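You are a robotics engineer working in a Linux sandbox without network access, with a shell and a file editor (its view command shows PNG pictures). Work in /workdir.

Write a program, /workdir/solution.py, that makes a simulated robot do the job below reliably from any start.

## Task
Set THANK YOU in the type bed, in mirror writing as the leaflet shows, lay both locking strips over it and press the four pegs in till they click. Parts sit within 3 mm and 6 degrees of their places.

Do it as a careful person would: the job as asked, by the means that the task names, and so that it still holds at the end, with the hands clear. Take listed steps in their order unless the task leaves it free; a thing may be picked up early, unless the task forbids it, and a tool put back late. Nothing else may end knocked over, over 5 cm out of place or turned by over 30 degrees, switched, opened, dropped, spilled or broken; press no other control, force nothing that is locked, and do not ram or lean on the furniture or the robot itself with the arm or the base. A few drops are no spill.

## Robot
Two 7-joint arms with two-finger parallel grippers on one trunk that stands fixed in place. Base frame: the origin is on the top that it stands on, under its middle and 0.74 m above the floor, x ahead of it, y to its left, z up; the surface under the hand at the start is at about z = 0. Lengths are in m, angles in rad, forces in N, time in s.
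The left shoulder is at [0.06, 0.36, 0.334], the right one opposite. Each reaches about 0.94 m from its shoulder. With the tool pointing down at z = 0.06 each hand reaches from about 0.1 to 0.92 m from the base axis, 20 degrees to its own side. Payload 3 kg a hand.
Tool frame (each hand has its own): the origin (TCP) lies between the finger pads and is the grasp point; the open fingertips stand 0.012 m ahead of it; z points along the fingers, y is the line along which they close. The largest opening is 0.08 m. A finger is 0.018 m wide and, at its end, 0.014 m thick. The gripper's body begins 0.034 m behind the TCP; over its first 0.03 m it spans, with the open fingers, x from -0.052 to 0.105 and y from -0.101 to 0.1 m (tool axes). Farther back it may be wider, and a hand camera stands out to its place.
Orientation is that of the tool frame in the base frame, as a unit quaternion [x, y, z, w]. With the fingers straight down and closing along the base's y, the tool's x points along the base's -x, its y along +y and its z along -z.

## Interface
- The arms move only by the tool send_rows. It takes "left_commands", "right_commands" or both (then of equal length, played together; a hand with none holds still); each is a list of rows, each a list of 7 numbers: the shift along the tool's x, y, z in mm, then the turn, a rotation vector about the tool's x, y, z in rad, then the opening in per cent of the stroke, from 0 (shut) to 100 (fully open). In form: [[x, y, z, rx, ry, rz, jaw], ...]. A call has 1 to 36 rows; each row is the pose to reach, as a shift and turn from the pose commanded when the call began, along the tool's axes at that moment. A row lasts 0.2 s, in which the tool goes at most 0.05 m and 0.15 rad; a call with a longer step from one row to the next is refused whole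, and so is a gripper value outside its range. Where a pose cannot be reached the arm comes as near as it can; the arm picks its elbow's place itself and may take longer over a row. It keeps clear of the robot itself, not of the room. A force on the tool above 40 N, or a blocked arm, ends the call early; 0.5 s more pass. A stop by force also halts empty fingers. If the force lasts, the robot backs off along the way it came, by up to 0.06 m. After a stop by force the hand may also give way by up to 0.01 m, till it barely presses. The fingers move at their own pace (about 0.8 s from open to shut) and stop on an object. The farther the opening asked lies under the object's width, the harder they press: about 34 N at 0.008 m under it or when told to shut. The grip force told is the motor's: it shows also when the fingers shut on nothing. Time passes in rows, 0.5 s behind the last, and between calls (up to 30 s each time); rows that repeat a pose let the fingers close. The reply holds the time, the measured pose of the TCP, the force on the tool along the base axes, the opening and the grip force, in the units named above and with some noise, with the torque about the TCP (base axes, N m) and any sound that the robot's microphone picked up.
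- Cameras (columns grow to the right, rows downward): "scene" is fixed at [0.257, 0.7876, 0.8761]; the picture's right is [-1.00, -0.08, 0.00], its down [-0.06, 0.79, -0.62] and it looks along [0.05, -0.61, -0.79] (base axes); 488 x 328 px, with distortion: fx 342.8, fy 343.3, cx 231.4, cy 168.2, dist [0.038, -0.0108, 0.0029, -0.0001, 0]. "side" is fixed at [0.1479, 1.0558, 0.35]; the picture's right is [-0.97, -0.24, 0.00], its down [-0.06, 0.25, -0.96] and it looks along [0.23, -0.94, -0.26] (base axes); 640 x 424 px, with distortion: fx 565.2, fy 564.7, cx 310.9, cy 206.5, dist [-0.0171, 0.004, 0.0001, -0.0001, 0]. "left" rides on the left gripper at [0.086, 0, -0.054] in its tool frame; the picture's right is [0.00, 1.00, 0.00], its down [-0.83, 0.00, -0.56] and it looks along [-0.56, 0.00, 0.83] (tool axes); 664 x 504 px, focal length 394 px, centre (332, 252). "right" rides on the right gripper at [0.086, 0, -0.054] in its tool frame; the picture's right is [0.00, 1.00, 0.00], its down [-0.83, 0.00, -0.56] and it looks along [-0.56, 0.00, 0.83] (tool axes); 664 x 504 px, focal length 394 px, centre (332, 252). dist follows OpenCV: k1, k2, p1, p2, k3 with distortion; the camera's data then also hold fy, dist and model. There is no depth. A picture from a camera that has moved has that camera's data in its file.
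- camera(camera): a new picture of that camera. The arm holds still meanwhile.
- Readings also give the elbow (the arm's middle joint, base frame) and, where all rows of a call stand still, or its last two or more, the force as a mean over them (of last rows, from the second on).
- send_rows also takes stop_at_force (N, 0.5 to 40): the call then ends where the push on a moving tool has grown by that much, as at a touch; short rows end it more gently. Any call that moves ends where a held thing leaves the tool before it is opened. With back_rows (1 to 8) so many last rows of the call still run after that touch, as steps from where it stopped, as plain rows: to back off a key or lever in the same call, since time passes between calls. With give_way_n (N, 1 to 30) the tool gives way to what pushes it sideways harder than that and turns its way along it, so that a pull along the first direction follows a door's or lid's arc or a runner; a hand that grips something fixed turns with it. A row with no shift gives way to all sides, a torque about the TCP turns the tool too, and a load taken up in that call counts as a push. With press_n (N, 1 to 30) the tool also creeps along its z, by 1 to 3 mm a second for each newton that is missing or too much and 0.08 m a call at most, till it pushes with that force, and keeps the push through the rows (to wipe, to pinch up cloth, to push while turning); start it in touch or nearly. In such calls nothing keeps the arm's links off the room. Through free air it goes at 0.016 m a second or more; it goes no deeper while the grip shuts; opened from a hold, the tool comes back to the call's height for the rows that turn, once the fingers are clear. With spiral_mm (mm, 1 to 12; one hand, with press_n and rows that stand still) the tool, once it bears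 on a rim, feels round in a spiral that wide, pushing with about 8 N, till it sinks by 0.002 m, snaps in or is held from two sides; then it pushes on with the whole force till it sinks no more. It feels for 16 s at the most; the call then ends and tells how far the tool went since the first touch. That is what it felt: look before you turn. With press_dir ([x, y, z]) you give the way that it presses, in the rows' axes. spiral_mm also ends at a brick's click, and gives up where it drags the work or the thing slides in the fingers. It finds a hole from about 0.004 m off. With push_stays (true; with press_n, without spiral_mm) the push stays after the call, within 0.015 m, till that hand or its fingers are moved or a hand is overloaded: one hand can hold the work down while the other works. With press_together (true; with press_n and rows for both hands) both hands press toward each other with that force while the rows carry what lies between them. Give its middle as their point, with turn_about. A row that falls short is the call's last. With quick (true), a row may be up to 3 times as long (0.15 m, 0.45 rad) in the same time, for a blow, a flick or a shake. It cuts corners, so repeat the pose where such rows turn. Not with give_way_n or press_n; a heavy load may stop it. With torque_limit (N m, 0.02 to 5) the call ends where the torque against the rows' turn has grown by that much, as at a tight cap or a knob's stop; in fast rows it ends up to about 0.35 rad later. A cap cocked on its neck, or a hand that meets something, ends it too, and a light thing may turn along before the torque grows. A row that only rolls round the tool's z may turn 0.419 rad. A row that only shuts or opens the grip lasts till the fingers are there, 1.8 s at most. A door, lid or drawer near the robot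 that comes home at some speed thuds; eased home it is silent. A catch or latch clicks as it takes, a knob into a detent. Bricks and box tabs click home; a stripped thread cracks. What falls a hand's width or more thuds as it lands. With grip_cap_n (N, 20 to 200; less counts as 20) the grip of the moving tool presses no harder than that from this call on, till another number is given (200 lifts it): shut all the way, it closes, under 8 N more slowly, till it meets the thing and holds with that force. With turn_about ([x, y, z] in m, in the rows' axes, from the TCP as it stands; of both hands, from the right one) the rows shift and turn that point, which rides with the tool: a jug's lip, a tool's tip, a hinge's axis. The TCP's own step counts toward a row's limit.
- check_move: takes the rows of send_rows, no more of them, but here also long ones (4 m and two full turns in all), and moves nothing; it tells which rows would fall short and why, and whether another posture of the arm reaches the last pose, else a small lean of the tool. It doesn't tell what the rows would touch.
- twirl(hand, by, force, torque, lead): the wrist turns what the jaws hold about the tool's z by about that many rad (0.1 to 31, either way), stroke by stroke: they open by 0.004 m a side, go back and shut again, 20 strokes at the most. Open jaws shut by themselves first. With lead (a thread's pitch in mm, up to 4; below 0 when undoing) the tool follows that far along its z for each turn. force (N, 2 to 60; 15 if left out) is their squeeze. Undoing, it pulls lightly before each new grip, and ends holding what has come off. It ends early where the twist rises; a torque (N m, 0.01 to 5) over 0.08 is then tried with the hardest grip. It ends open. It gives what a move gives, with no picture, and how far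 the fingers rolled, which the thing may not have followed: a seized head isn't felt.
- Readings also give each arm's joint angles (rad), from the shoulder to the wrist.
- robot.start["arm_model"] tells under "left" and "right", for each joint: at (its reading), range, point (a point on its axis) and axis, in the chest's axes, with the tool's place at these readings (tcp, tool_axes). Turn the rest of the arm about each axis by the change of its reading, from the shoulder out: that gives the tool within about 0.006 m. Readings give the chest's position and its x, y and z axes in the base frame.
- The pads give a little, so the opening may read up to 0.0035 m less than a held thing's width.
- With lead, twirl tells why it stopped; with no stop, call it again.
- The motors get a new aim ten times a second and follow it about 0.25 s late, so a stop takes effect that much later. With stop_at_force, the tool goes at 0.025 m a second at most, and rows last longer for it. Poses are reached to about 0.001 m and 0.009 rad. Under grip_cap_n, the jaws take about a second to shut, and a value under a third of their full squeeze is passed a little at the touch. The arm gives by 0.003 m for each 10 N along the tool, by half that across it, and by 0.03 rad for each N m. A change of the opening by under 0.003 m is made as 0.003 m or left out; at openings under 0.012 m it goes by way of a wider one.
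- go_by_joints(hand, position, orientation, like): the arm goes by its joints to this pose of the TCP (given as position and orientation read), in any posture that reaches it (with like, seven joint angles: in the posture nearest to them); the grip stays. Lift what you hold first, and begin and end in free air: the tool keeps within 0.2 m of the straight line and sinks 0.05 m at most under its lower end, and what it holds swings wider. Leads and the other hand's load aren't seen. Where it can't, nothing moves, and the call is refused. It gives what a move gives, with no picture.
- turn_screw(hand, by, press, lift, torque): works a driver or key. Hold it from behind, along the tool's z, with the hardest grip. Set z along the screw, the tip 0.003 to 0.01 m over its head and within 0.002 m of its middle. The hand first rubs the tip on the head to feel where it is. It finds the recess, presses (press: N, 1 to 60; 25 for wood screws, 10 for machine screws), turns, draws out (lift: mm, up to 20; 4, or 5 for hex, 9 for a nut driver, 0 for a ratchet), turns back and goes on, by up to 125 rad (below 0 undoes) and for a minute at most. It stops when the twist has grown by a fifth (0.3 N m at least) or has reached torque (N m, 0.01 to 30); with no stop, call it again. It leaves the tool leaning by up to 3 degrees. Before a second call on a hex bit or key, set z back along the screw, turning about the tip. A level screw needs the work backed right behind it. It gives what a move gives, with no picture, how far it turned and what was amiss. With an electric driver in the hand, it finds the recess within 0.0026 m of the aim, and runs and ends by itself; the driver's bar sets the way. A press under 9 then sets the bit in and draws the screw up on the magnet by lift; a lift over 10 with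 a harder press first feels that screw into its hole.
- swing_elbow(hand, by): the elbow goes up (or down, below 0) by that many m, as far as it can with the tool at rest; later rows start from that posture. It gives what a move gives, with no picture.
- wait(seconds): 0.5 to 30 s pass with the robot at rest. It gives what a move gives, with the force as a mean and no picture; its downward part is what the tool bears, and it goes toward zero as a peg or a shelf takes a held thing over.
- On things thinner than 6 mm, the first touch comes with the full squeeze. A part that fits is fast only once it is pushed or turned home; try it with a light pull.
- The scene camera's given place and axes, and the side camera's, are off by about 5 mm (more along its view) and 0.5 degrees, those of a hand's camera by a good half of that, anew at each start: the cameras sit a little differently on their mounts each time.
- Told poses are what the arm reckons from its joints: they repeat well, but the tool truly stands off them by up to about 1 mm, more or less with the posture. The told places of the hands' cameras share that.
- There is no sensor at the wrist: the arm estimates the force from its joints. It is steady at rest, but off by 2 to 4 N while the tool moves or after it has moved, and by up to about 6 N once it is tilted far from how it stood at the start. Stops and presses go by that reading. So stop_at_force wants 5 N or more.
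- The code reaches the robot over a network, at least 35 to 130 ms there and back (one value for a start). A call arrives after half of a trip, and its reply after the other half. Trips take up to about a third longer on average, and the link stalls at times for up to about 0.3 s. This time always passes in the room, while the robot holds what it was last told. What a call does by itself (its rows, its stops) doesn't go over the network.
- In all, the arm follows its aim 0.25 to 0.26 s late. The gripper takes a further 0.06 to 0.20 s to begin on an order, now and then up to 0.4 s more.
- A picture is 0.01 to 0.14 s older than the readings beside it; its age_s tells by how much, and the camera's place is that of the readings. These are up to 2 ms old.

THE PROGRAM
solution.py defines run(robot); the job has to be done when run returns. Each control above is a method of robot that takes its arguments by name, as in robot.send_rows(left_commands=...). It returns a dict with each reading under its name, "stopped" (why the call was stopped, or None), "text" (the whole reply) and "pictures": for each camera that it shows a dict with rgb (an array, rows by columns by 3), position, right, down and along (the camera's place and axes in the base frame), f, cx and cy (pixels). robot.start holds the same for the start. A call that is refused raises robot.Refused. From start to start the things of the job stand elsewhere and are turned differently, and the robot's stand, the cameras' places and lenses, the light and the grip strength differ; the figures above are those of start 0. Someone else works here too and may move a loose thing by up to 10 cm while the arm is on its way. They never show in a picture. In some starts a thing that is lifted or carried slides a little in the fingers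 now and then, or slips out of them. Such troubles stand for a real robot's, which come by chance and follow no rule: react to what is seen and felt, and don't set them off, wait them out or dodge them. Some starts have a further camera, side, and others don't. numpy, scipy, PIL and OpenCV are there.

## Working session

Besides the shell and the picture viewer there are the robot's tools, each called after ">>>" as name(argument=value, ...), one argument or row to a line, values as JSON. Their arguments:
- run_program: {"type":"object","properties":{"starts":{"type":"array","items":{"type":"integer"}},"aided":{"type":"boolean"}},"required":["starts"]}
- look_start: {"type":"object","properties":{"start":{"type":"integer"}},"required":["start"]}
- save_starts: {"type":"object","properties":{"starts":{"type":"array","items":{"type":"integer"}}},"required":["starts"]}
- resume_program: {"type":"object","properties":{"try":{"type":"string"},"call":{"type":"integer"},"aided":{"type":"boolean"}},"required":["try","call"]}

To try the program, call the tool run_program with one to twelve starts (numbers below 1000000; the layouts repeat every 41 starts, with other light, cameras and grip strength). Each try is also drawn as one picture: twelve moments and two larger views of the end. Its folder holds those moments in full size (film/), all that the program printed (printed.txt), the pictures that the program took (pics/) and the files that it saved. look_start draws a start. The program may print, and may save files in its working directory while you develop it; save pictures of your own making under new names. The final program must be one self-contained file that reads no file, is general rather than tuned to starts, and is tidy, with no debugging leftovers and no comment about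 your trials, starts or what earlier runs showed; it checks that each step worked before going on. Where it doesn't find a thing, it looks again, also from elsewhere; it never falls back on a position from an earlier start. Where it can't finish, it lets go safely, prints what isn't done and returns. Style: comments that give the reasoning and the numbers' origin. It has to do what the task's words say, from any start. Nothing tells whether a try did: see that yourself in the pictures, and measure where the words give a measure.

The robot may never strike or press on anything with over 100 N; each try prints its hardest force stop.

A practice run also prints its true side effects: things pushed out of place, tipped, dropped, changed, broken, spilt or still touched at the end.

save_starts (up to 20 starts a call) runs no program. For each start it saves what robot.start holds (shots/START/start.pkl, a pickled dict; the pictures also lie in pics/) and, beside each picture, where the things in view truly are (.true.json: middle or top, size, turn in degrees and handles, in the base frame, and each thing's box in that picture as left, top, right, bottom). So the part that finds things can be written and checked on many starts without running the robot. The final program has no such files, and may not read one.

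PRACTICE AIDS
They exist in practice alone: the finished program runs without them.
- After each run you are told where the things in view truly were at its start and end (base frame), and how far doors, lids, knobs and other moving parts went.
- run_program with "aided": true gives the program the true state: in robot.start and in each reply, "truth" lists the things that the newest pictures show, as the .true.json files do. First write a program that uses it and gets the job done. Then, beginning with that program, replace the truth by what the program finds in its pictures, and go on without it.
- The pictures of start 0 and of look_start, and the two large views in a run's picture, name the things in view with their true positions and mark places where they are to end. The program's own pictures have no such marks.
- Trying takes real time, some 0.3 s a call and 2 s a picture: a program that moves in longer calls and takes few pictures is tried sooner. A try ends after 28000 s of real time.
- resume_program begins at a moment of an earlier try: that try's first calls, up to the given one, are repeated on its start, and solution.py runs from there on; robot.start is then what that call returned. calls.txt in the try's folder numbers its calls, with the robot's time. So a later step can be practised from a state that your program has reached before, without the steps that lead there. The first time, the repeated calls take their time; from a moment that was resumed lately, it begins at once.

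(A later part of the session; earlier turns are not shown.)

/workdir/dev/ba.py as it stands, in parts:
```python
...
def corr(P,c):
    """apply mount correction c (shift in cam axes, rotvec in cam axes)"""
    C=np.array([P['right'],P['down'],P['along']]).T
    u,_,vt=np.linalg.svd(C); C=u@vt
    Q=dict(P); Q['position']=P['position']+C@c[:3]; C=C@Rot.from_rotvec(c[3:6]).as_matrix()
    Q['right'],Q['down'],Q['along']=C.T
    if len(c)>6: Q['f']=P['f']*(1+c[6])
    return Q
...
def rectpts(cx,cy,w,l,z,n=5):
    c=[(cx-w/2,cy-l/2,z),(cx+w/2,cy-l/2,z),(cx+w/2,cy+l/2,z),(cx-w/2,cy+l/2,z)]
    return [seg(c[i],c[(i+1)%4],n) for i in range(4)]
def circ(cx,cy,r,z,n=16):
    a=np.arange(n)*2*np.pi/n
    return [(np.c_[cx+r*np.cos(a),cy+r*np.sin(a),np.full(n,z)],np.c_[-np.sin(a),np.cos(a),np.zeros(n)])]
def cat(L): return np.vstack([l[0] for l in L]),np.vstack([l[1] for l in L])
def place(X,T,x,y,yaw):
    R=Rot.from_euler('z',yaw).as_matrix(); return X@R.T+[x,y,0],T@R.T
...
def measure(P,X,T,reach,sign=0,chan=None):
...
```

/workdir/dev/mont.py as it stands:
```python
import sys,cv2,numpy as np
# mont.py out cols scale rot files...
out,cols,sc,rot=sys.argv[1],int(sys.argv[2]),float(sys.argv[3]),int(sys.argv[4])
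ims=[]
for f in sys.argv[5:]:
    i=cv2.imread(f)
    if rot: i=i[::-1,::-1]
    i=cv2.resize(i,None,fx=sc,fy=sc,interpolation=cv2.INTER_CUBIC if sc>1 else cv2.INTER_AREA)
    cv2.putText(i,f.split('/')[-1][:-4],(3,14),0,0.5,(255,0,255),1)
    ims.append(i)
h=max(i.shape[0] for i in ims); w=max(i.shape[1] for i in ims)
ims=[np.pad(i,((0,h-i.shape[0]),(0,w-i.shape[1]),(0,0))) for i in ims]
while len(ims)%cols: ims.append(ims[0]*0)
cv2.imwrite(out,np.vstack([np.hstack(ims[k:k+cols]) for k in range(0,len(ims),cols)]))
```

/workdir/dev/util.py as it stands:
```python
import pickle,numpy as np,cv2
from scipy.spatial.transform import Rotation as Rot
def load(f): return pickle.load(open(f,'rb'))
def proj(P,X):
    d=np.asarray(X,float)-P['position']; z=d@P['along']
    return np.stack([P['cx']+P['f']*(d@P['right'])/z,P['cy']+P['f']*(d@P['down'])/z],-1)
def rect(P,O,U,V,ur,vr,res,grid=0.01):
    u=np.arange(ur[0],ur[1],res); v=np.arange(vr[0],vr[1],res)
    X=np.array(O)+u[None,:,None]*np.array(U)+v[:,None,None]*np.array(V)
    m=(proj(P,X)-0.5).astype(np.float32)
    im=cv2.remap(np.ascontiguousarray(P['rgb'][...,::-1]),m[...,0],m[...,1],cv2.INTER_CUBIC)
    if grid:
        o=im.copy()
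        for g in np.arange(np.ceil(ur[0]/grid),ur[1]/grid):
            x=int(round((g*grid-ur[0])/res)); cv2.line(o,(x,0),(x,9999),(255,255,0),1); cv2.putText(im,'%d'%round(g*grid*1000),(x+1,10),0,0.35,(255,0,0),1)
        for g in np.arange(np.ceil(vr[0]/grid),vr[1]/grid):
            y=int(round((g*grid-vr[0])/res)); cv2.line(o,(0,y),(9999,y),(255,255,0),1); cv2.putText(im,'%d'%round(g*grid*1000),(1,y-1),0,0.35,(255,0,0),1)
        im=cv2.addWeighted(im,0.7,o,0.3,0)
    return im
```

View /workdir/pics/a.png

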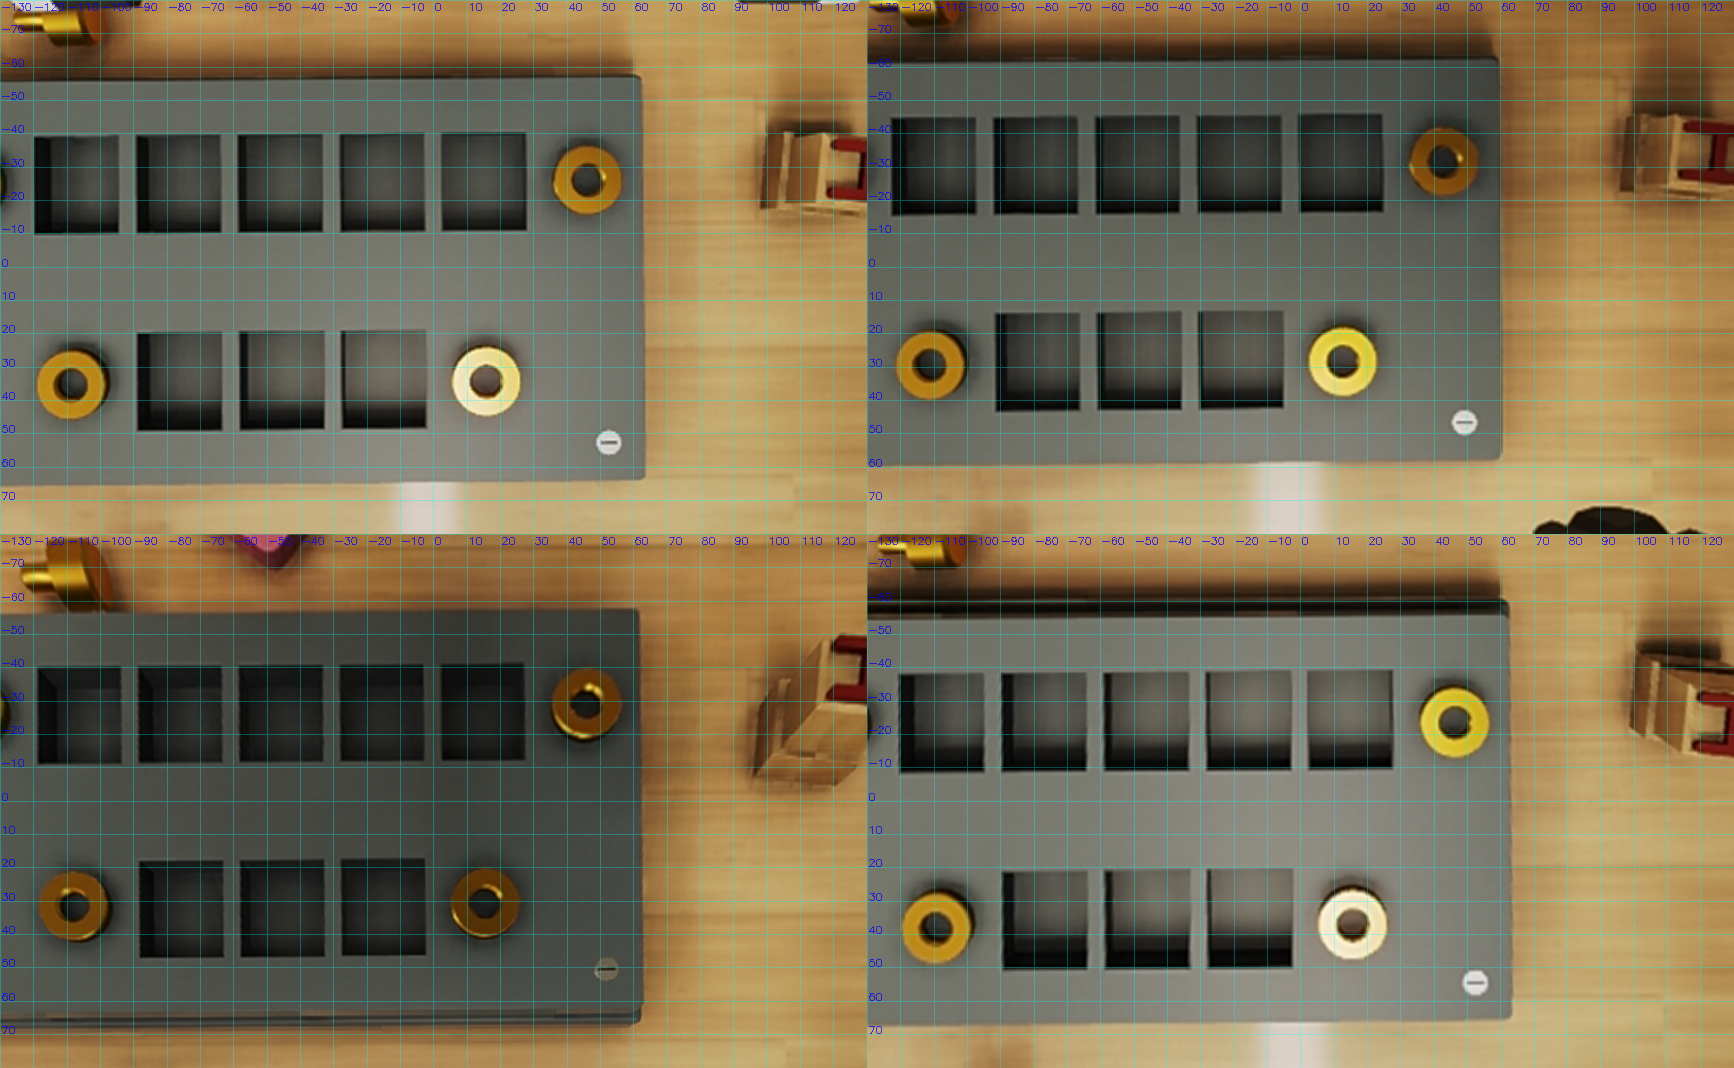

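```bash
cd /workdir; cat > dev/ba2.py <<'E'
from ba import *
V=[load('runs/007_start0/v%03d.pkl'%i) for i in range(1,11)]
names='x y yaw z pitch w l row zr hole ro ri W Ltop Lbot'.split()
def model(p):
    x,y,yaw,z,pitch,w,l,row,zr,hole,ro,ri,W,Lt,Lb=p[:15]
    L=[]
    for i in range(-2,3): L+=rectpts(i*pitch,row/2,w,l,z)
    for i in range(-1,2): L+=rectpts(i*pitch,-row/2,w,l,z)
    n1=len(cat(L)[0])
    for cx,cy in[(2*pitch+hole,row/2),(-2*pitch-hole,row/2),(pitch+hole,-row/2),(-pitch-hole,-row/2)]:
        L+=circ(cx,cy,ro,zr)+circ(cx,cy,ri,zr,8)
    n2=len(cat(L)[0])
    L+=rectpts(0,(Lt-Lb)/2,W,Lt+Lb,z,8)
    return (*place(*cat(L),x,y,yaw),n1,n2)
p=np.array([0.258,0.153,-np.pi/2+0.008,0.022,0.03,0.025,0.029,0.058,0.026,0.031,0.01,0.0045,0.21,0.06,0.06]+[0.]*7)
# per view coarse 2D start
off=[]
for P in V:
    best=None; X,T,n1,n2=model(p)
    g=cv2.GaussianBlur(P['rgb'].astype(np.float32).mean(2),(0,0),1); gx=cv2.Sobel(g,5,1,0); gy=cv2.Sobel(g,5,0,1)
    for dx in np.arange(-8,8.1,0.5)*1e-3:
        for dy in np.arange(-8,8.1,0.5)*1e-3:
            u=proj(P,X[:n1]+[dx,dy,0]); t=proj(P,X[:n1]+T[:n1]*1e-4+[dx,dy,0])-u; t/=np.linalg.norm(t,axis=1)[:,None]
            i=np.clip((u-0.5).round().astype(int),0,[663,503]); s=(gx[i[:,1],i[:,0]]*-t[:,1]+gy[i[:,1],i[:,0]]*t[:,0]).sum()
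            if best is None or s>best[0]: best=(s,dx,dy)
    off.append(np.array([best[1],best[2],0]))
print(np.round(np.array(off)*1000,1).T)
for it in range(6):
    X,T,n1,n2=model(p); M=[]
    for P,o in zip(V,off):
        Q=corr(P,p[15:]); u,n,ok=measure(Q,X+(o if it==0 else 0),T,3 if it<3 else 2)
        if it==0: ok[n1:]=False
        M.append((u,n,ok))
    p0=p.copy()
    def res(p,split=False):
        X=model(p)[0]; r=[]
        for P,(u,n,ok) in zip(V,M):
            r.append((((proj(corr(P,p[15:]),X)-u)*n).sum(1))[ok])
        if split: return r
        return np.concatenate(r+[(p-p0)*10])
    p=least_squares(res,p,loss='soft_l1',f_scale=0.4,x_scale=1e-3).x
    print({k:round(v*1000,2) for k,v in zip(names,p)},(p[15:]*1000).round(2),[round(float(np.median(np.abs(r))),2) for r in res(p,True)])
np.save('dev/cal7.npy',p)
# per view residual pose
for P,(u,n,ok) in zip(V,M):
    X=model(p)[0]; Q=corr(P,p[15:])
    f=lambda d:(((proj(Q,X+d)-u)*n).sum(1))[ok]
    r=least_squares(f,np.zeros(3),loss='soft_l1',f_scale=0.4,x_scale=1e-3); print((r.x*1000).round(2),np.median(np.abs(r.fun)).round(2))
E
cd dev; python3 - <<'E'
import os; os.chdir('/workdir'); import sys; sys.path.insert(0,'dev'); exec(open('dev/ba2.py').read())
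E
```

```text
[[-2.5 -2.   0.   3.5  3.5  0.  -2.  -2.  -2.  -2.5]
 [ 0.  -0.5  1.5  2.5  2.   1.  -1.  -4.  -3.5  0. ]
 [ 0.   0.   0.   0.   0.   0.   0.   0.   0.   0. ]]
{'x': np.float64(260.12), 'y': np.float64(150.99), 'yaw': np.float64(-1564.54), 'z': np.float64(22.8), 'pitch': np.float64(30.16), 'w': np.float64(25.1), 'l': np.float64(29.02), 'row': np.float64(58.3), 'zr': np.float64(26.0), 'hole': np.float64(31.0), 'ro': np.float64(10.0), 'ri': np.float64(4.5), 'W': np.float64(210.0), 'Ltop': np.float64(60.0), 'Lbot': np.float64(60.0)} [-0.54  2.81  0.27 -5.39 -3.23  1.63 -2.84] [0.2, 0.15, 0.29, 0.16, 0.21, 0.12, 0.25, 0.18, 0.15, 0.15]
{'x': np.float64(260.21), 'y': np.float64(150.97), 'yaw': np.float64(-1565.91), 'z': np.float64(22.84), 'pitch': np.float64(30.1), 'w': np.float64(25.06), 'l': np.float64(28.98), 'row': np.float64(58.23), 'zr': np.float64(26.45), 'hole': np.float64(30.15), 'ro': np.float64(9.86), 'ri': np.float64(4.63), 'W': np.float64(213.95), 'Ltop': np.float64(59.69), 'Lbot': np.float64(59.77)} [-0.36  2.87  0.84 -5.25 -3.91  2.75 -3.88] [0.16, 0.18, 0.25, 0.17, 0.2, 0.21, 0.33, 0.2, 0.17, 0.18]
{'x': np.float64(260.19), 'y': np.float64(150.96), 'yaw': np.float64(-1565.72), 'z': np.float64(22.8), 'pitch': np.float64(30.11), 'w': np.float64(25.06), 'l': np.float64(28.98), 'row': np.float64(58.23), 'zr': np.float64(26.45), 'hole': np.float64(30.15), 'ro': np.float64(9.87), 'ri': np.float64(4.67), 'W': np.float64(214.9), 'Ltop': np.float64(59.69), 'Lbot': np.float64(59.76)} [-0.5   2.87  0.58 -5.2  -3.33  2.62 -2.71] [0.17, 0.18, 0.27, 0.18, 0.23, 0.21, 0.33, 0.18, 0.17, 0.19]
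{'x': np.float64(260.2), 'y': np.float64(150.95), 'yaw': np.float64(-1565.71), 'z': np.float64(22.81), 'pitch': np.float64(30.1), 'w': np.float64(25.06), 'l': np.float64(28.97), 'row': np.float64(58.21), 'zr': np.float64(26.45), 'hole': np.float64(30.14), 'ro': np.float64(9.87), 'ri': np.float64(4.67), 'W': np.float64(214.83), 'Ltop': np.float64(59.68), 'Lbot': np.float64(59.72)} [-0.51  2.86  0.58 -5.24 -3.3   2.62 -2.39] [0.17, 0.18, 0.27, 0.19, 0.23, 0.21, 0.33, 0.19, 0.17, 0.18]
{'x': np.float64(260.2), 'y': np.float64(150.95), 'yaw': np.float64(-1565.73), 'z': np.float64(22.81), 'pitch': np.float64(30.1), 'w': np.float64(25.06), 'l': np.float64(28.97), 'row': np.float64(58.22), 'zr': np.float64(26.45), 'hole': np.float64(30.14), 'ro': np.float64(9.87), 'ri': np.float64(4.67), 'W': np.float64(214.84), 'Ltop': np.float64(59.68), 'Lbot': np.float64(59.72)} [-0.51  2.86  0.58 -5.23 -3.31  2.63 -2.42] [0.17, 0.18, 0.27, 0.19, 0.23, 0.21, 0.33, 0.19, 0.17, 0.19]
{'x': np.float64(260.2), 'y': np.float64(150.95), 'yaw': np.float64(-1565.73), 'z': np.float64(22.81), 'pitch': np.float64(30.1), 'w': np.float64(25.06), 'l': np.float64(28.97), 'row': np.float64(58.22), 'zr': np.float64(26.45), 'hole': np.float64(30.14), 'ro': np.float64(9.87), 'ri': np.float64(4.67), 'W': np.float64(214.84), 'Ltop': np.float64(59.68), 'Lbot': np.float64(59.72)} [-0.51  2.86  0.58 -5.23 -3.31  2.63 -2.42] [0.17, 0.18, 0.27, 0.19, 0.23, 0.21, 0.33, 0.19, 0.17, 0.19]
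[ 0.16 -0.03  0.1 ] 0.12
[-0.07 -0.04  0.1 ] 0.14
[-0.06 -0.23  0.08] 0.1
[ 0.14 -0.03  0.1 ] 0.15
[-0.06  0.07 -0.33] 0.16
[ 0.02 -0.09 -0.01] 0.13
[0.02 0.21 0.05] 0.14
[-0.04  0.01 -0.31] 0.09
[ 0.12  0.1  -0.2 ] 0.09
[-0.02 -0.02  0.25] 0.14
```

```bash
cd /workdir; cat > dev/m1.py <<'E'
from ba import *
p=np.load('dev/cal7.npy'); c=p[15:]
V={i:corr(load('runs/007_start0/v%03d.pkl'%i),c) for i in range(1,26)}
def ax(y): y=np.radians(y); return np.array([np.cos(y),np.sin(y),0]),np.array([-np.sin(y),np.cos(y),0])
Z=np.array([0,0,1.])
O=np.array([0.382,0.247,0]); U,W=ax(-94)
r=0.00009
ims=[rect(V[11],O+Z*0.037,U,-W,(-0.024,0.024),(-0.024,0.024),r,0.002),
 rect(V[12],O-W*0.011+Z*0.02,U,-Z,(-0.024,0.024),(-0.024,0.024),r,0.002),
 rect(V[14],O-U*0.010+Z*0.02,-W,-Z,(-0.024,0.024),(-0.024,0.024),r,0.002)]
O=np.array([0.341,0.222,0.009]); U,W=ax(92)
im2=[rect(V[15],O,U,-W,(-0.024,0.024),(-0.024,0.024),r,0.002)]
O=np.array([0.33,0.424,0.008]); U,W=ax(95)
im2+=[rect(V[16],O,U,-W,(0,0.1067),(-0.024,0.024),r,0.002)[:,:2*534]]
a=np.hstack(ims); b=np.hstack(im2)
cv2.imwrite('pics/a.png',np.vstack([a,b[:,:a.shape[1]]]))
E
PYTHONPATH=dev python3 dev/m1.py; python3 - <<'E'
import cv2,numpy as np,pickle
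L=[]
for i,(x,y) in [(13,(327,258)),(14,(327,262)),(13,(440,285)),(14,(203,297)),(25,(500,170)),(22,(590,360))]:
    P=pickle.load(open('/workdir/runs/007_start0/v%03d.pkl'%i,'rb')); im=P['rgb'][::-1,::-1,::-1]
    L.append(cv2.resize(np.ascontiguousarray(np.pad(im,((60,60),(60,60),(0,0)))[y:y+120,x:x+120]),None,fx=4.5,fy=4.5,interpolation=cv2.INTER_CUBIC))
cv2.imwrite('/workdir/pics/b.png',np.vstack([np.hstack(L[:3]),np.hstack(L[3:])]))
E
```

```text
Traceback (most recent call last):
  File "/workdir/dev/m1.py", line 1, in <module>
    from ba import *
  File "/workdir/dev/ba.py", line 2, in <module>
    from util import *
  File "/workdir/dev/util.py", line 1, in <module>
    import pickle,numpy as np,cv2
ModuleNotFoundError: No module named 'cv2'
```

View /workdir/pics/a.png

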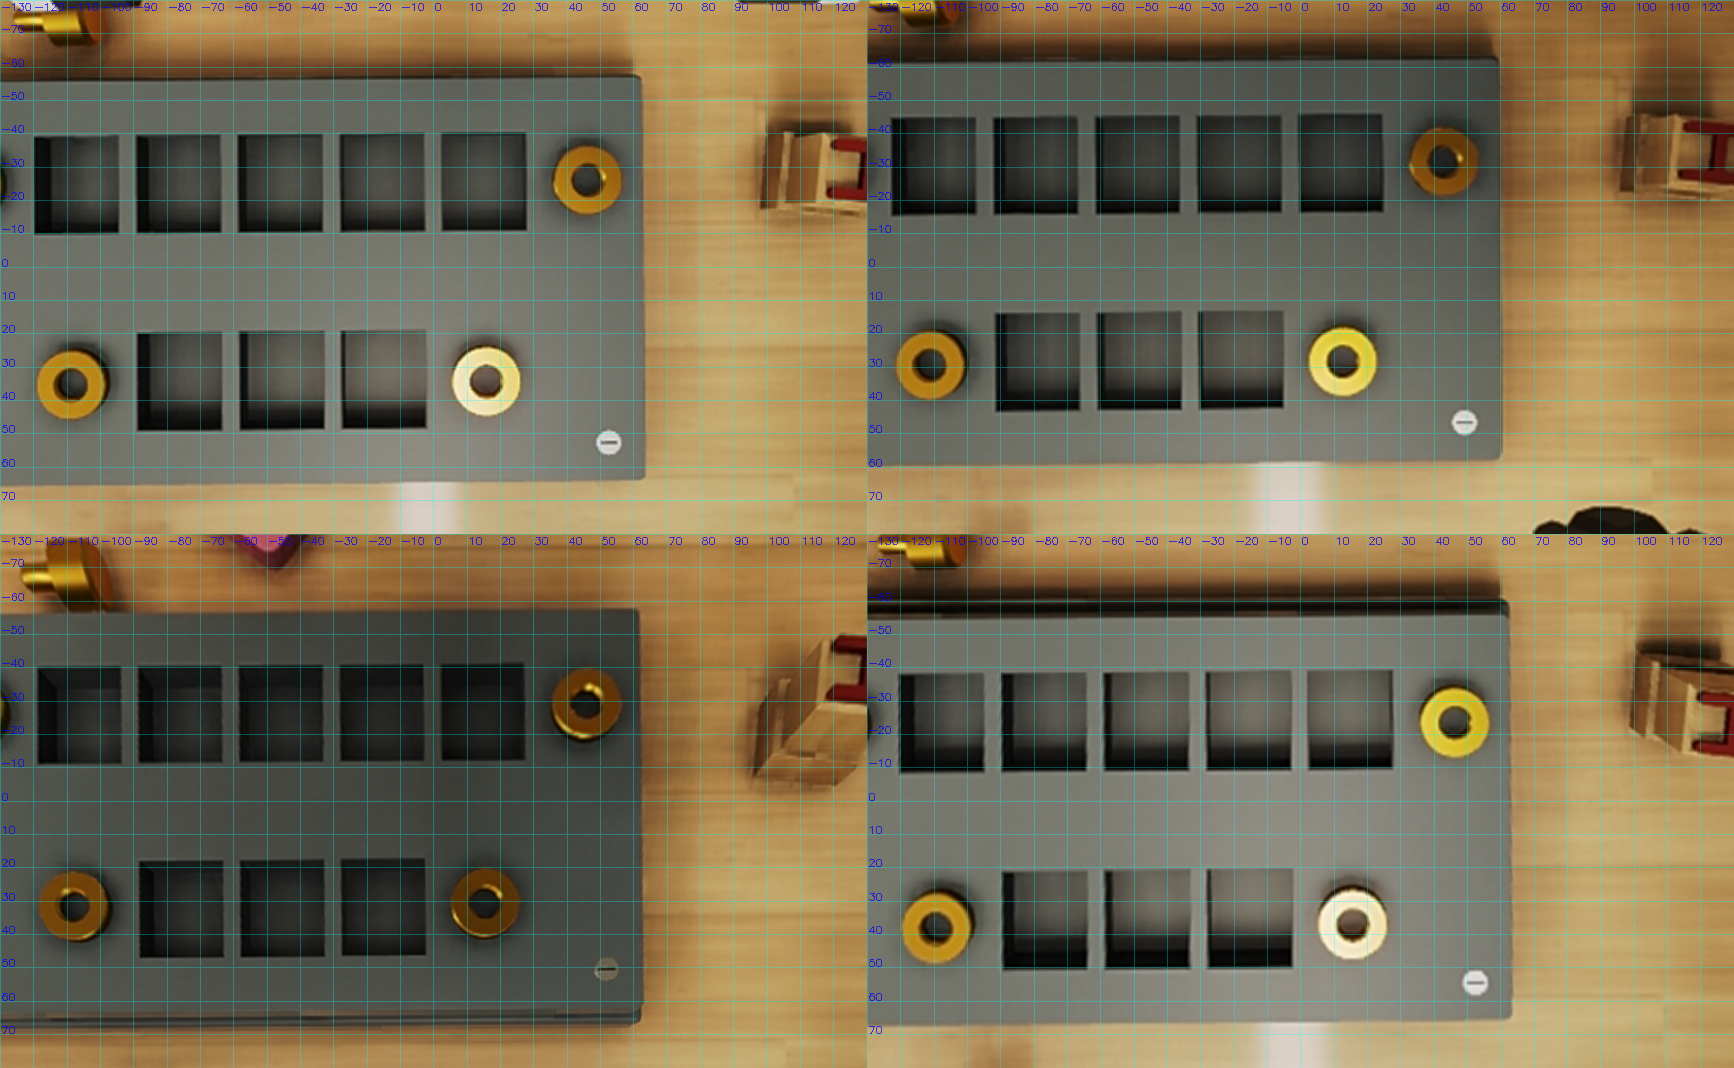

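View /workdir/pics/b.png

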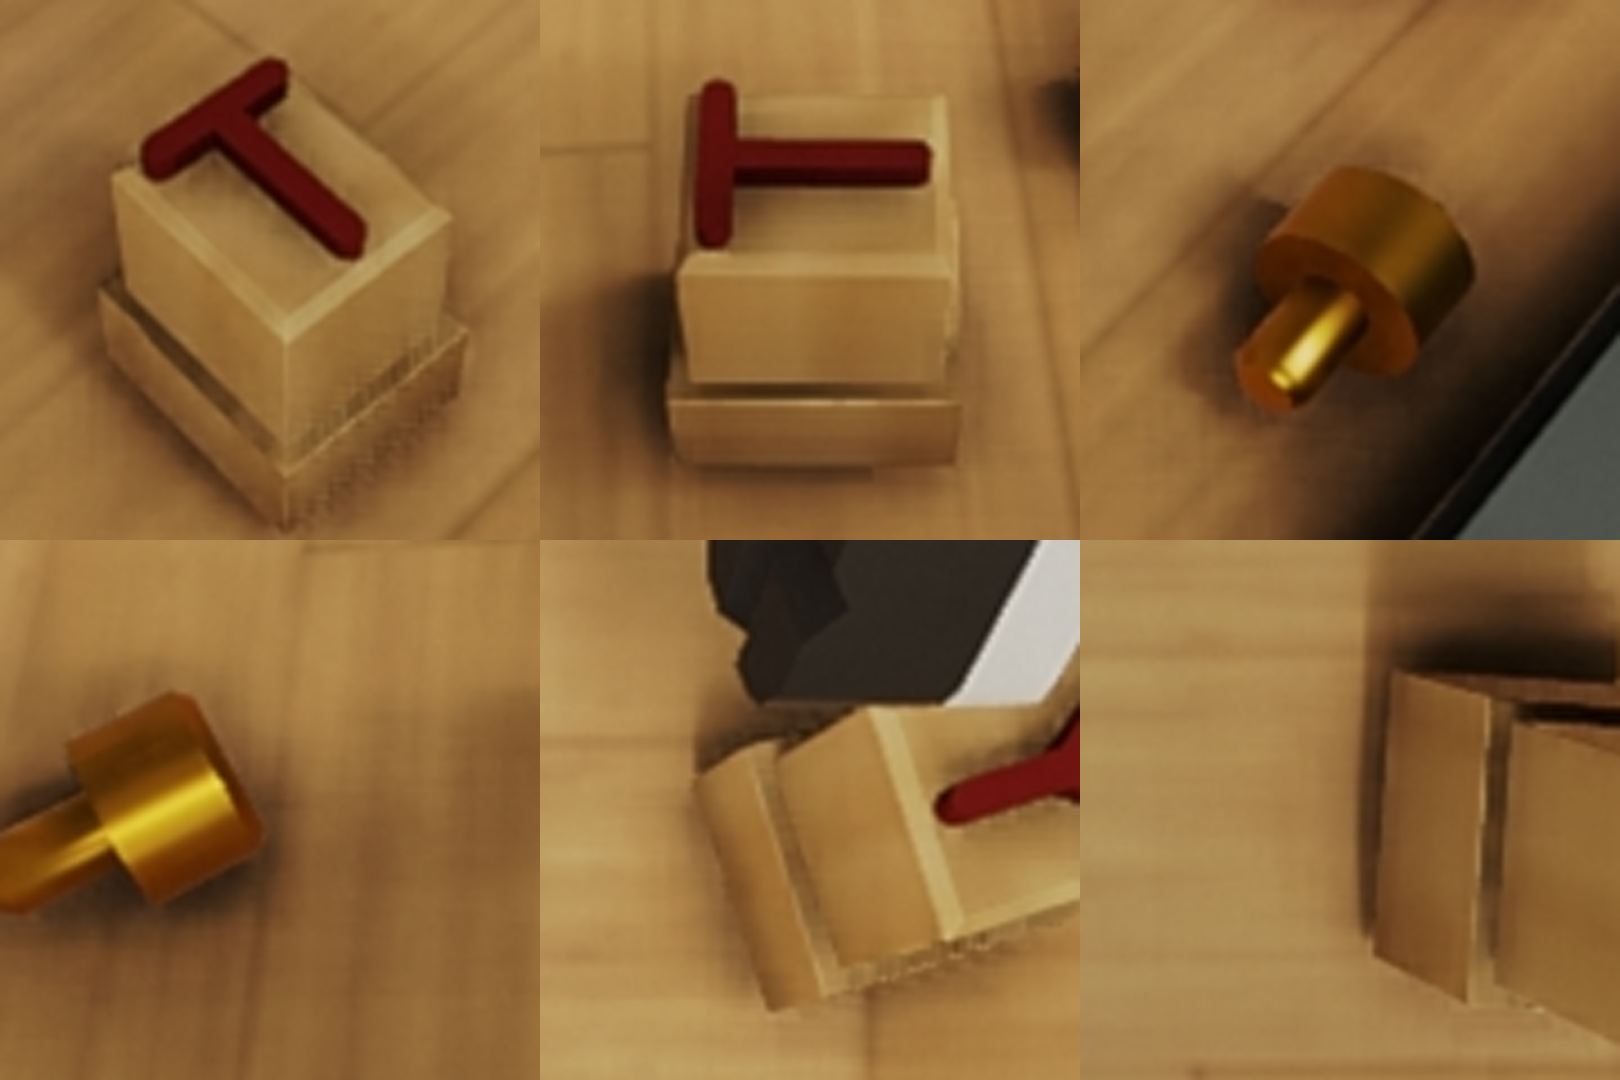

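```bash
cd /workdir; python3 dev/m1.py
```

```text
(no output)
```

View /workdir/pics/a.png

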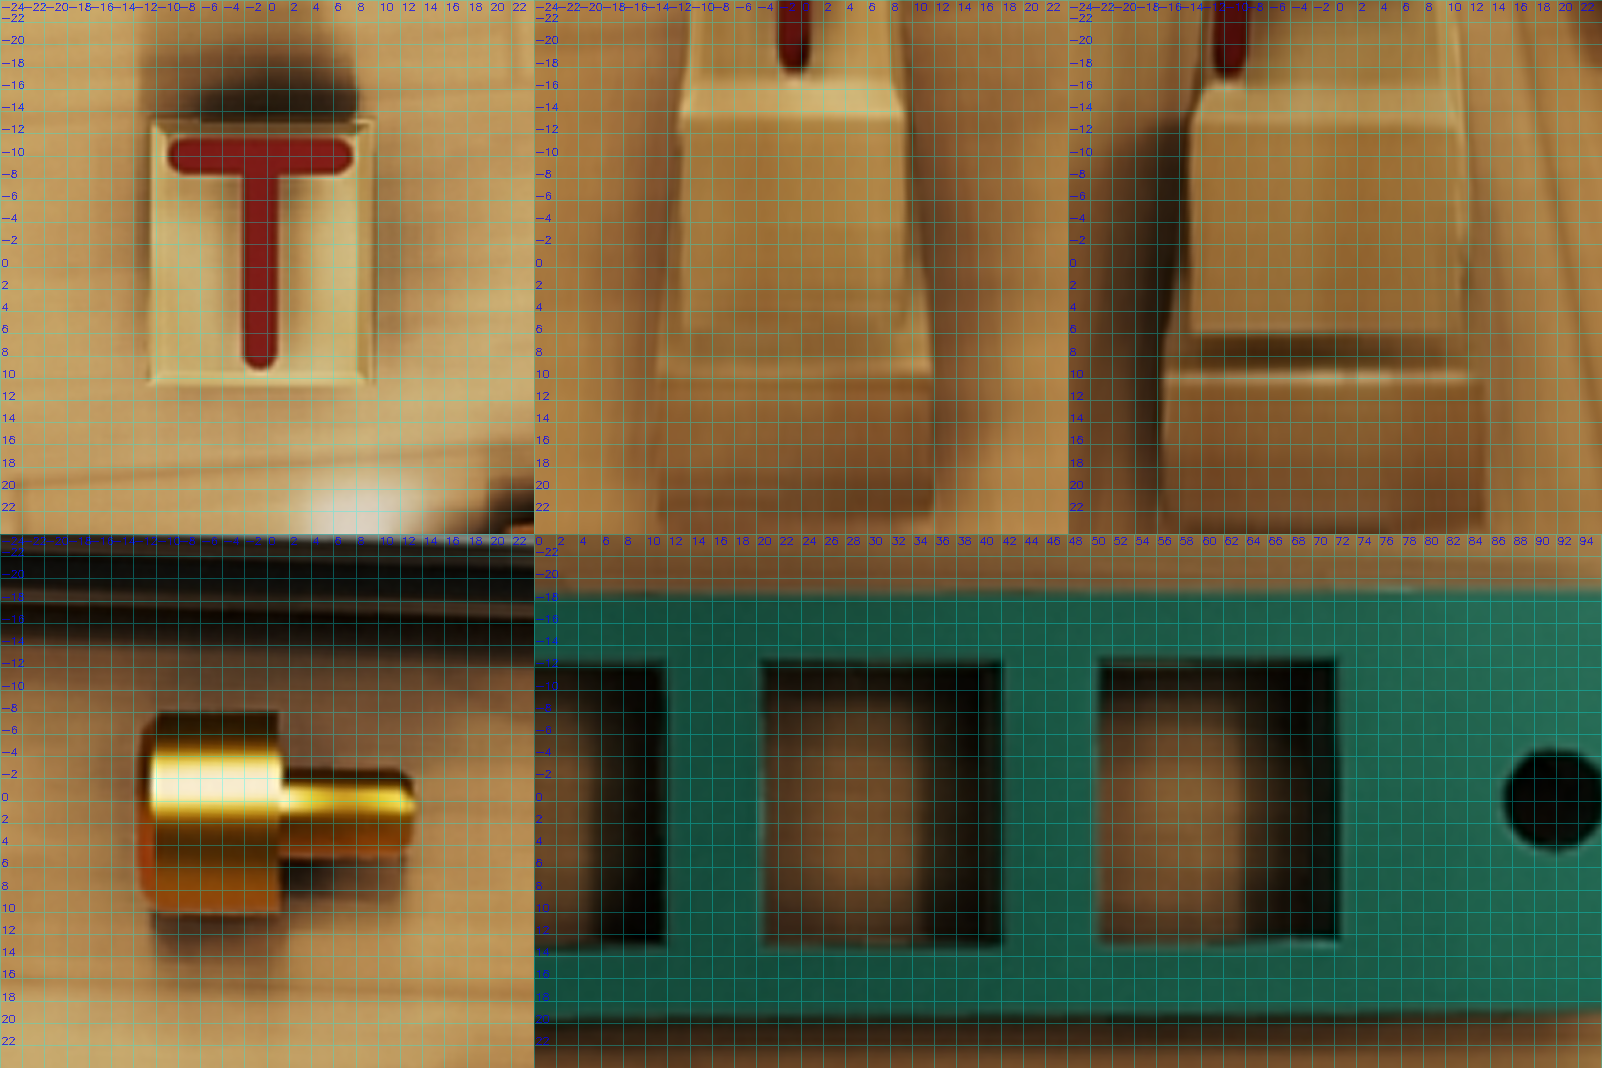

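```bash
cd /workdir; python3 - <<'E'
import json,glob,pickle,numpy as np
for s in list(range(43))+[60,101]:
    d=pickle.load(open(f'shots/{s}/start.pkl','rb'))
    T={}
    for f in glob.glob(f'shots/{s}/pics/*.true.json'):
        for t in json.load(open(f))['things']:
            if 'letter' not in t['name'] and 'locking' not in t['name']: T[t['name'][:8]]=(t['centre'][:2],t['yaw'])
    P=d['pictures']
    print(s,np.round(d['left_position'],2),np.round(d['right_position'],2),d['left_orientation'][:2],d['right_orientation'][:2],T,P['left']['f'],P['right']['f'],P['left']['rgb'].shape[:2],np.round(P['scene']['position'],2),len(P),'dist' in P['left'])
E
python3 dev/mont.py pics/a.png 3 1 0 shots/19/pics/000_{scene,side,left,right}.png shots/60/pics/000_{scene,side}.png shots/36/pics/000_{scene,side}.png shots/40/pics/000_scene.png
```

```text
0 [0.5  0.29 0.35] [ 0.61 -0.28  0.29] [0.0, 1.0] [0.0, 1.0] {'leaflet': ([0.605, 0.252], -91.0), 'carton o': ([0.64, -0.47], -83.0)} 393.7 393.7 (504, 664) [0.26 0.79 0.88] 4 False
1 [0.5  0.45 0.3 ] [ 0.52 -0.01  0.31] [0.0, 1.0] [0.0, 1.0] {'leaflet': ([0.664, 0.2], -90.0)} 393.7 393.7 (504, 664) [0.15 0.92 0.71] 4 False
2 [0.5  0.34 0.26] [ 0.46 -0.15  0.25] [0.001, 1.0] [0.0, 1.0] {'leaflet': ([0.604, 0.041], -94.0)} 393.7 393.7 (504, 664) [ 0.13 -1.05  0.92] 4 False
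3 [0.57 0.39 0.35] [ 0.48 -0.03  0.26] [0.0, 1.0] [0.001, 1.0] {'leaflet': ([0.597, 0.212], -91.0)} 393.7 393.7 (504, 664) [-0.16 -0.32  0.92] 4 False
4 [0.54 0.39 0.25] [ 0.52 -0.15  0.26] [0.0, 1.0] [0.0, 1.0] {'leaflet': ([0.664, 0.2], -90.0)} 393.7 393.7 (504, 664) [-0.1  -0.31  0.82] 4 False
5 [0.49 0.27 0.29] [ 0.64 -0.28  0.26] [0.0, 1.0] [0.0, 1.0] {'leaflet': ([0.664, 0.089], -90.0), 'carton o': ([0.69, -0.52], -83.0)} 393.7 393.7 (504, 664) [-0.03  0.67  0.84] 4 False
6 [0.65 0.02 0.33] [ 0.42 -0.37  0.33] [0.0, 1.0] [0.0, 1.0] {'leaflet': ([0.66, -0.03], -91.0)} 393.7 393.7 (504, 664) [0.4  0.53 0.79] 4 False
7 [0.5  0.45 0.27] [ 0.54 -0.09  0.35] [0.0, 1.0] [0.0, 1.0] {'leaflet': ([0.664, 0.1], -90.0)} 393.7 393.7 (504, 664) [ 0.43 -0.55  0.78] 4 False
8 [0.59 0.28 0.33] [ 0.5  -0.22  0.26] [0.0, 1.0] [0.001, 1.0] {'leaflet': ([0.659, 0.037], -92.0)} 393.7 393.7 (504, 664) [0.15 0.82 0.64] 4 False
9 [0.51 0.09 0.35] [ 0.45 -0.28  0.32] [0.001, 1.0] [0.0, 1.0] {'leaflet': ([0.666, -0.001], -90.0)} 393.7 393.7 (504, 664) [0.1  0.74 0.73] 4 False
10 [0.53 0.42 0.29] [ 0.62 -0.12  0.27] [0.0, 1.0] [0.0, 1.0] {'leaflet': ([0.614, 0.15], -90.0)} 393.7 393.7 (504, 664) [0.29 1.04 1.14] 4 False
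11 [0.59 0.17 0.26] [ 0.54 -0.32  0.3 ] [0.0, 1.0] [0.0, 1.0] {'leaflet': ([0.665, 0.095], -91.0), 'carton o': ([0.69, -0.52], -83.0)} 393.7 393.7 (504, 664) [ 0.28 -0.72  0.68] 4 False
12 [0.48 0.37 0.35] [ 0.64 -0.02  0.34] [0.0, 1.0] [0.0, 1.0] {'leaflet': ([0.654, 0.189], -90.0)} 393.7 393.7 (504, 664) [0.16 0.68 0.87] 4 False
13 [0.62 0.07 0.31] [ 0.54 -0.35  0.27] [0.0, 1.0] [-0.001, 1.0] {'leaflet': ([0.657, -0.055], -89.0)} 393.7 393.7 (504, 664) [ 0.24 -0.82  0.87] 4 False
14 [0.53 0.31 0.28] [ 0.67 -0.12  0.32] [0.004, 1.0] [0.0, 1.0] {'leaflet': ([0.664, 0.1], -90.0)} 393.7 393.7 (504, 664) [0.04 0.79 0.79] 4 False
15 [0.55 0.27 0.32] [ 0.65 -0.22  0.26] [0.0, 1.0] [0.0, 1.0] {'leaflet': ([0.654, 0.119], -87.0), 'carton o': ([0.69, -0.52], -83.0)} 393.7 393.7 (504, 664) [0.11 0.85 0.77] 4 False
16 [0.49 0.36 0.27] [ 0.65 -0.1   0.29] [0.0, 1.0] [0.0, 1.0] {'leaflet': ([0.664, 0.1], -90.0)} 393.7 393.7 (504, 664) [0.13 0.91 0.67] 4 False
17 [0.47 0.28 0.35] [ 0.64 -0.17  0.33] [0.0, 1.0] [0.0, 1.0] {'leaflet': ([0.664, 0.1], -90.0)} 393.7 393.7 (504, 664) [0.11 0.75 0.82] 4 False
18 [0.49 0.34 0.28] [ 0.62 -0.11  0.32] [0.001, 1.0] [0.0, 1.0] {'leaflet': ([0.664, 0.2], -90.0)} 393.7 393.7 (504, 664) [0.17 0.8  0.82] 4 False
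19 [0.4  0.46 0.3 ] [0.6  0.06 0.31] [0.0, 1.0] [0.0, 1.0] {'leaflet': ([0.469, -0.136], -131.0)} 393.7 393.7 (504, 664) [-0.67 -0.35  0.81] 4 False
20 [0.56 0.24 0.35] [ 0.57 -0.13  0.25] [0.0, 1.0] [0.0, 1.0] {'leaflet': ([0.651, 0.115], -91.0)} 393.7 393.7 (504, 664) [ 0.48 -0.63  0.69] 4 False
21 [ 0.56 -0.05  0.28] [ 0.48 -0.44  0.3 ] [0.0, 1.0] [0.0, 1.0] {'leaflet': ([0.603, -0.038], -90.0), 'carton o': ([0.64, -0.62], -83.0)} 393.7 393.7 (504, 664) [-0.1  -0.    0.89] 4 False
22 [0.57 0.36 0.28] [ 0.55 -0.06  0.32] [0.0, 1.0] [0.0, 1.0] {'leaflet': ([0.652, 0.192], -92.0)} 393.7 393.7 (504, 664) [0.12 0.91 0.74] 4 False
23 [0.59 0.33 0.25] [ 0.66 -0.23  0.3 ] [0.0, 1.0] [0.0, 1.0] {'leaflet': ([0.665, 0.1], -90.0), 'carton o': ([0.69, -0.52], -83.0)} 393.7 393.7 (504, 664) [0.21 0.97 0.76] 4 False
24 [0.64 0.25 0.31] [ 0.57 -0.15  0.24] [0.0, 1.0] [0.0, 1.0] {'leaflet': ([0.614, 0.1], -90.0)} 393.7 393.7 (504, 664) [-0.06 -0.29  0.91] 4 False
25 [0.59 0.16 0.26] [ 0.55 -0.31  0.27] [0.0, 1.0] [0.0, 1.0] {'leaflet': ([0.651, -0.092], -90.0)} 393.7 393.7 (504, 664) [0.49 0.8  0.69] 4 False
26 [0.57 0.21 0.3 ] [ 0.57 -0.28  0.25] [0.0, 1.0] [0.0, 1.0] {'leaflet': ([0.665, -0.026], -90.0)} 393.7 393.7 (504, 664) [ 0.09 -0.72  0.87] 4 False
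27 [0.56 0.31 0.31] [ 0.59 -0.29  0.3 ] [0.0, 1.0] [-0.001, 1.0] {'leaflet': ([0.664, 0.05], -90.0), 'carton o': ([0.69, -0.57], -83.0)} 393.7 393.7 (504, 664) [ 0.27 -0.72  0.82] 4 False
28 [0.52 0.19 0.28] [ 0.57 -0.2   0.3 ] [0.0, 1.0] [0.0, 1.0] {'leaflet': ([0.657, -0.025], -92.0)} 393.7 393.7 (504, 664) [ 0.2  -0.72  0.85] 4 False
29 [0.6  0.34 0.3 ] [ 0.66 -0.14  0.29] [0.0, 1.0] [-0.001, 1.0] {'leaflet': ([0.639, 0.112], -89.0)} 393.7 393.7 (504, 664) [ 0.13 -0.66  0.7 ] 4 False
30 [0.6  0.28 0.35] [ 0.58 -0.14  0.34] [0.0, 1.0] [0.0, 1.0] {'leaflet': ([0.659, 0.07], -89.0)} 393.7 393.7 (504, 664) [0.42 0.63 0.84] 4 False
31 [0.57 0.1  0.27] [ 0.44 -0.34  0.34] [0.0, 1.0] [0.0, 1.0] {'leaflet': ([0.663, -0.012], -91.0)} 393.7 393.7 (504, 664) [0.3  0.55 0.85] 4 False
32 [0.56 0.07 0.33] [ 0.48 -0.39  0.29] [0.001, 1.0] [0.001, 1.0] {'leaflet': ([0.664, -0.05], -90.0)} 393.7 393.7 (504, 664) [ 0.08 -0.87  0.71] 4 False
33 [0.56 0.28 0.27] [ 0.59 -0.18  0.28] [0.001, 1.0] [0.001, 1.0] {'leaflet': ([0.662, 0.008], -90.0)} 393.7 393.7 (504, 664) [ 0.34 -1.02  0.94] 4 False
34 [0.58 0.16 0.34] [ 0.53 -0.28  0.26] [0.0, 1.0] [-0.001, 1.0] {'leaflet': ([0.609, -0.021], -91.0), 'carton o': ([0.64, -0.62], -83.0)} 393.7 393.7 (504, 664) [ 0.05 -0.71  0.8 ] 4 False
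35 [0.65 0.18 0.27] [ 0.52 -0.23  0.3 ] [0.001, 1.0] [0.0, 1.0] {'leaflet': ([0.613, 0.028], -91.0)} 393.7 393.7 (504, 664) [0.5  0.72 0.73] 4 False
36 [0.5  0.45 0.26] [ 0.51 -0.08  0.24] [0.0, 1.0] [0.0, 1.0] {} 393.7 393.7 (504, 664) [-0.14 -0.27  0.93] 4 False
37 [0.55 0.13 0.27] [ 0.46 -0.3   0.27] [0.0, 1.0] [0.0, 1.0] {'leaflet': ([0.66, -0.024], -92.0)} 393.7 393.7 (504, 664) [0.13 0.73 0.73] 4 False
38 [0.54 0.16 0.31] [ 0.69 -0.36  0.31] [0.0, 1.0] [0.0, 1.0] {'leaflet': ([0.656, -0.097], -90.0)} 393.7 393.7 (504, 664) [0.44 0.7  0.89] 4 False
39 [0.47 0.51 0.28] [0.62 0.01 0.32] [0.001, 1.0] [0.0, 1.0] {'leaflet': ([0.664, 0.2], -90.0)} 393.7 393.7 (504, 664) [-0.18 -0.21  0.97] 4 False
40 [0.49 0.3  0.29] [ 0.6  -0.12  0.26] [-0.001, 1.0] [0.0, 1.0] {'leaflet': ([0.664, 0.1], -90.0)} 393.7 393.7 (504, 664) [0.26 0.66 0.79] 4 False
41 [0.63 0.28 0.34] [ 0.53 -0.2   0.24] [0.0, 1.0] [0.0, 1.0] {'leaflet': ([0.605, 0.252], -91.0), 'carton o': ([0.64, -0.47], -83.0)} 393.7 393.7 (504, 664) [ 0.41 -0.66  0.64] 4 False
42 [0.48 0.47 0.31] [ 0.57 -0.02  0.34] [0.0, 1.0] [0.0, 1.0] {'leaflet': ([0.664, 0.2], -90.0)} 393.7 393.7 (504, 664) [-0.04 -0.22  0.91] 4 False
60 [0.4  0.47 0.27] [0.56 0.06 0.32] [0.0, 1.0] [0.0, 1.0] {'leaflet': ([0.469, -0.135], -131.0)} 393.7 393.7 (504, 664) [-0.34 -0.28  0.67] 4 False
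101 [0.47 0.51 0.33] [0.54 0.08 0.35] [-0.001, 1.0] [0.0, 1.0] {'leaflet': ([0.469, -0.135], -131.0)} 393.7 393.7 (504, 664) [-0.68 -0.32  0.84] 4 False
```

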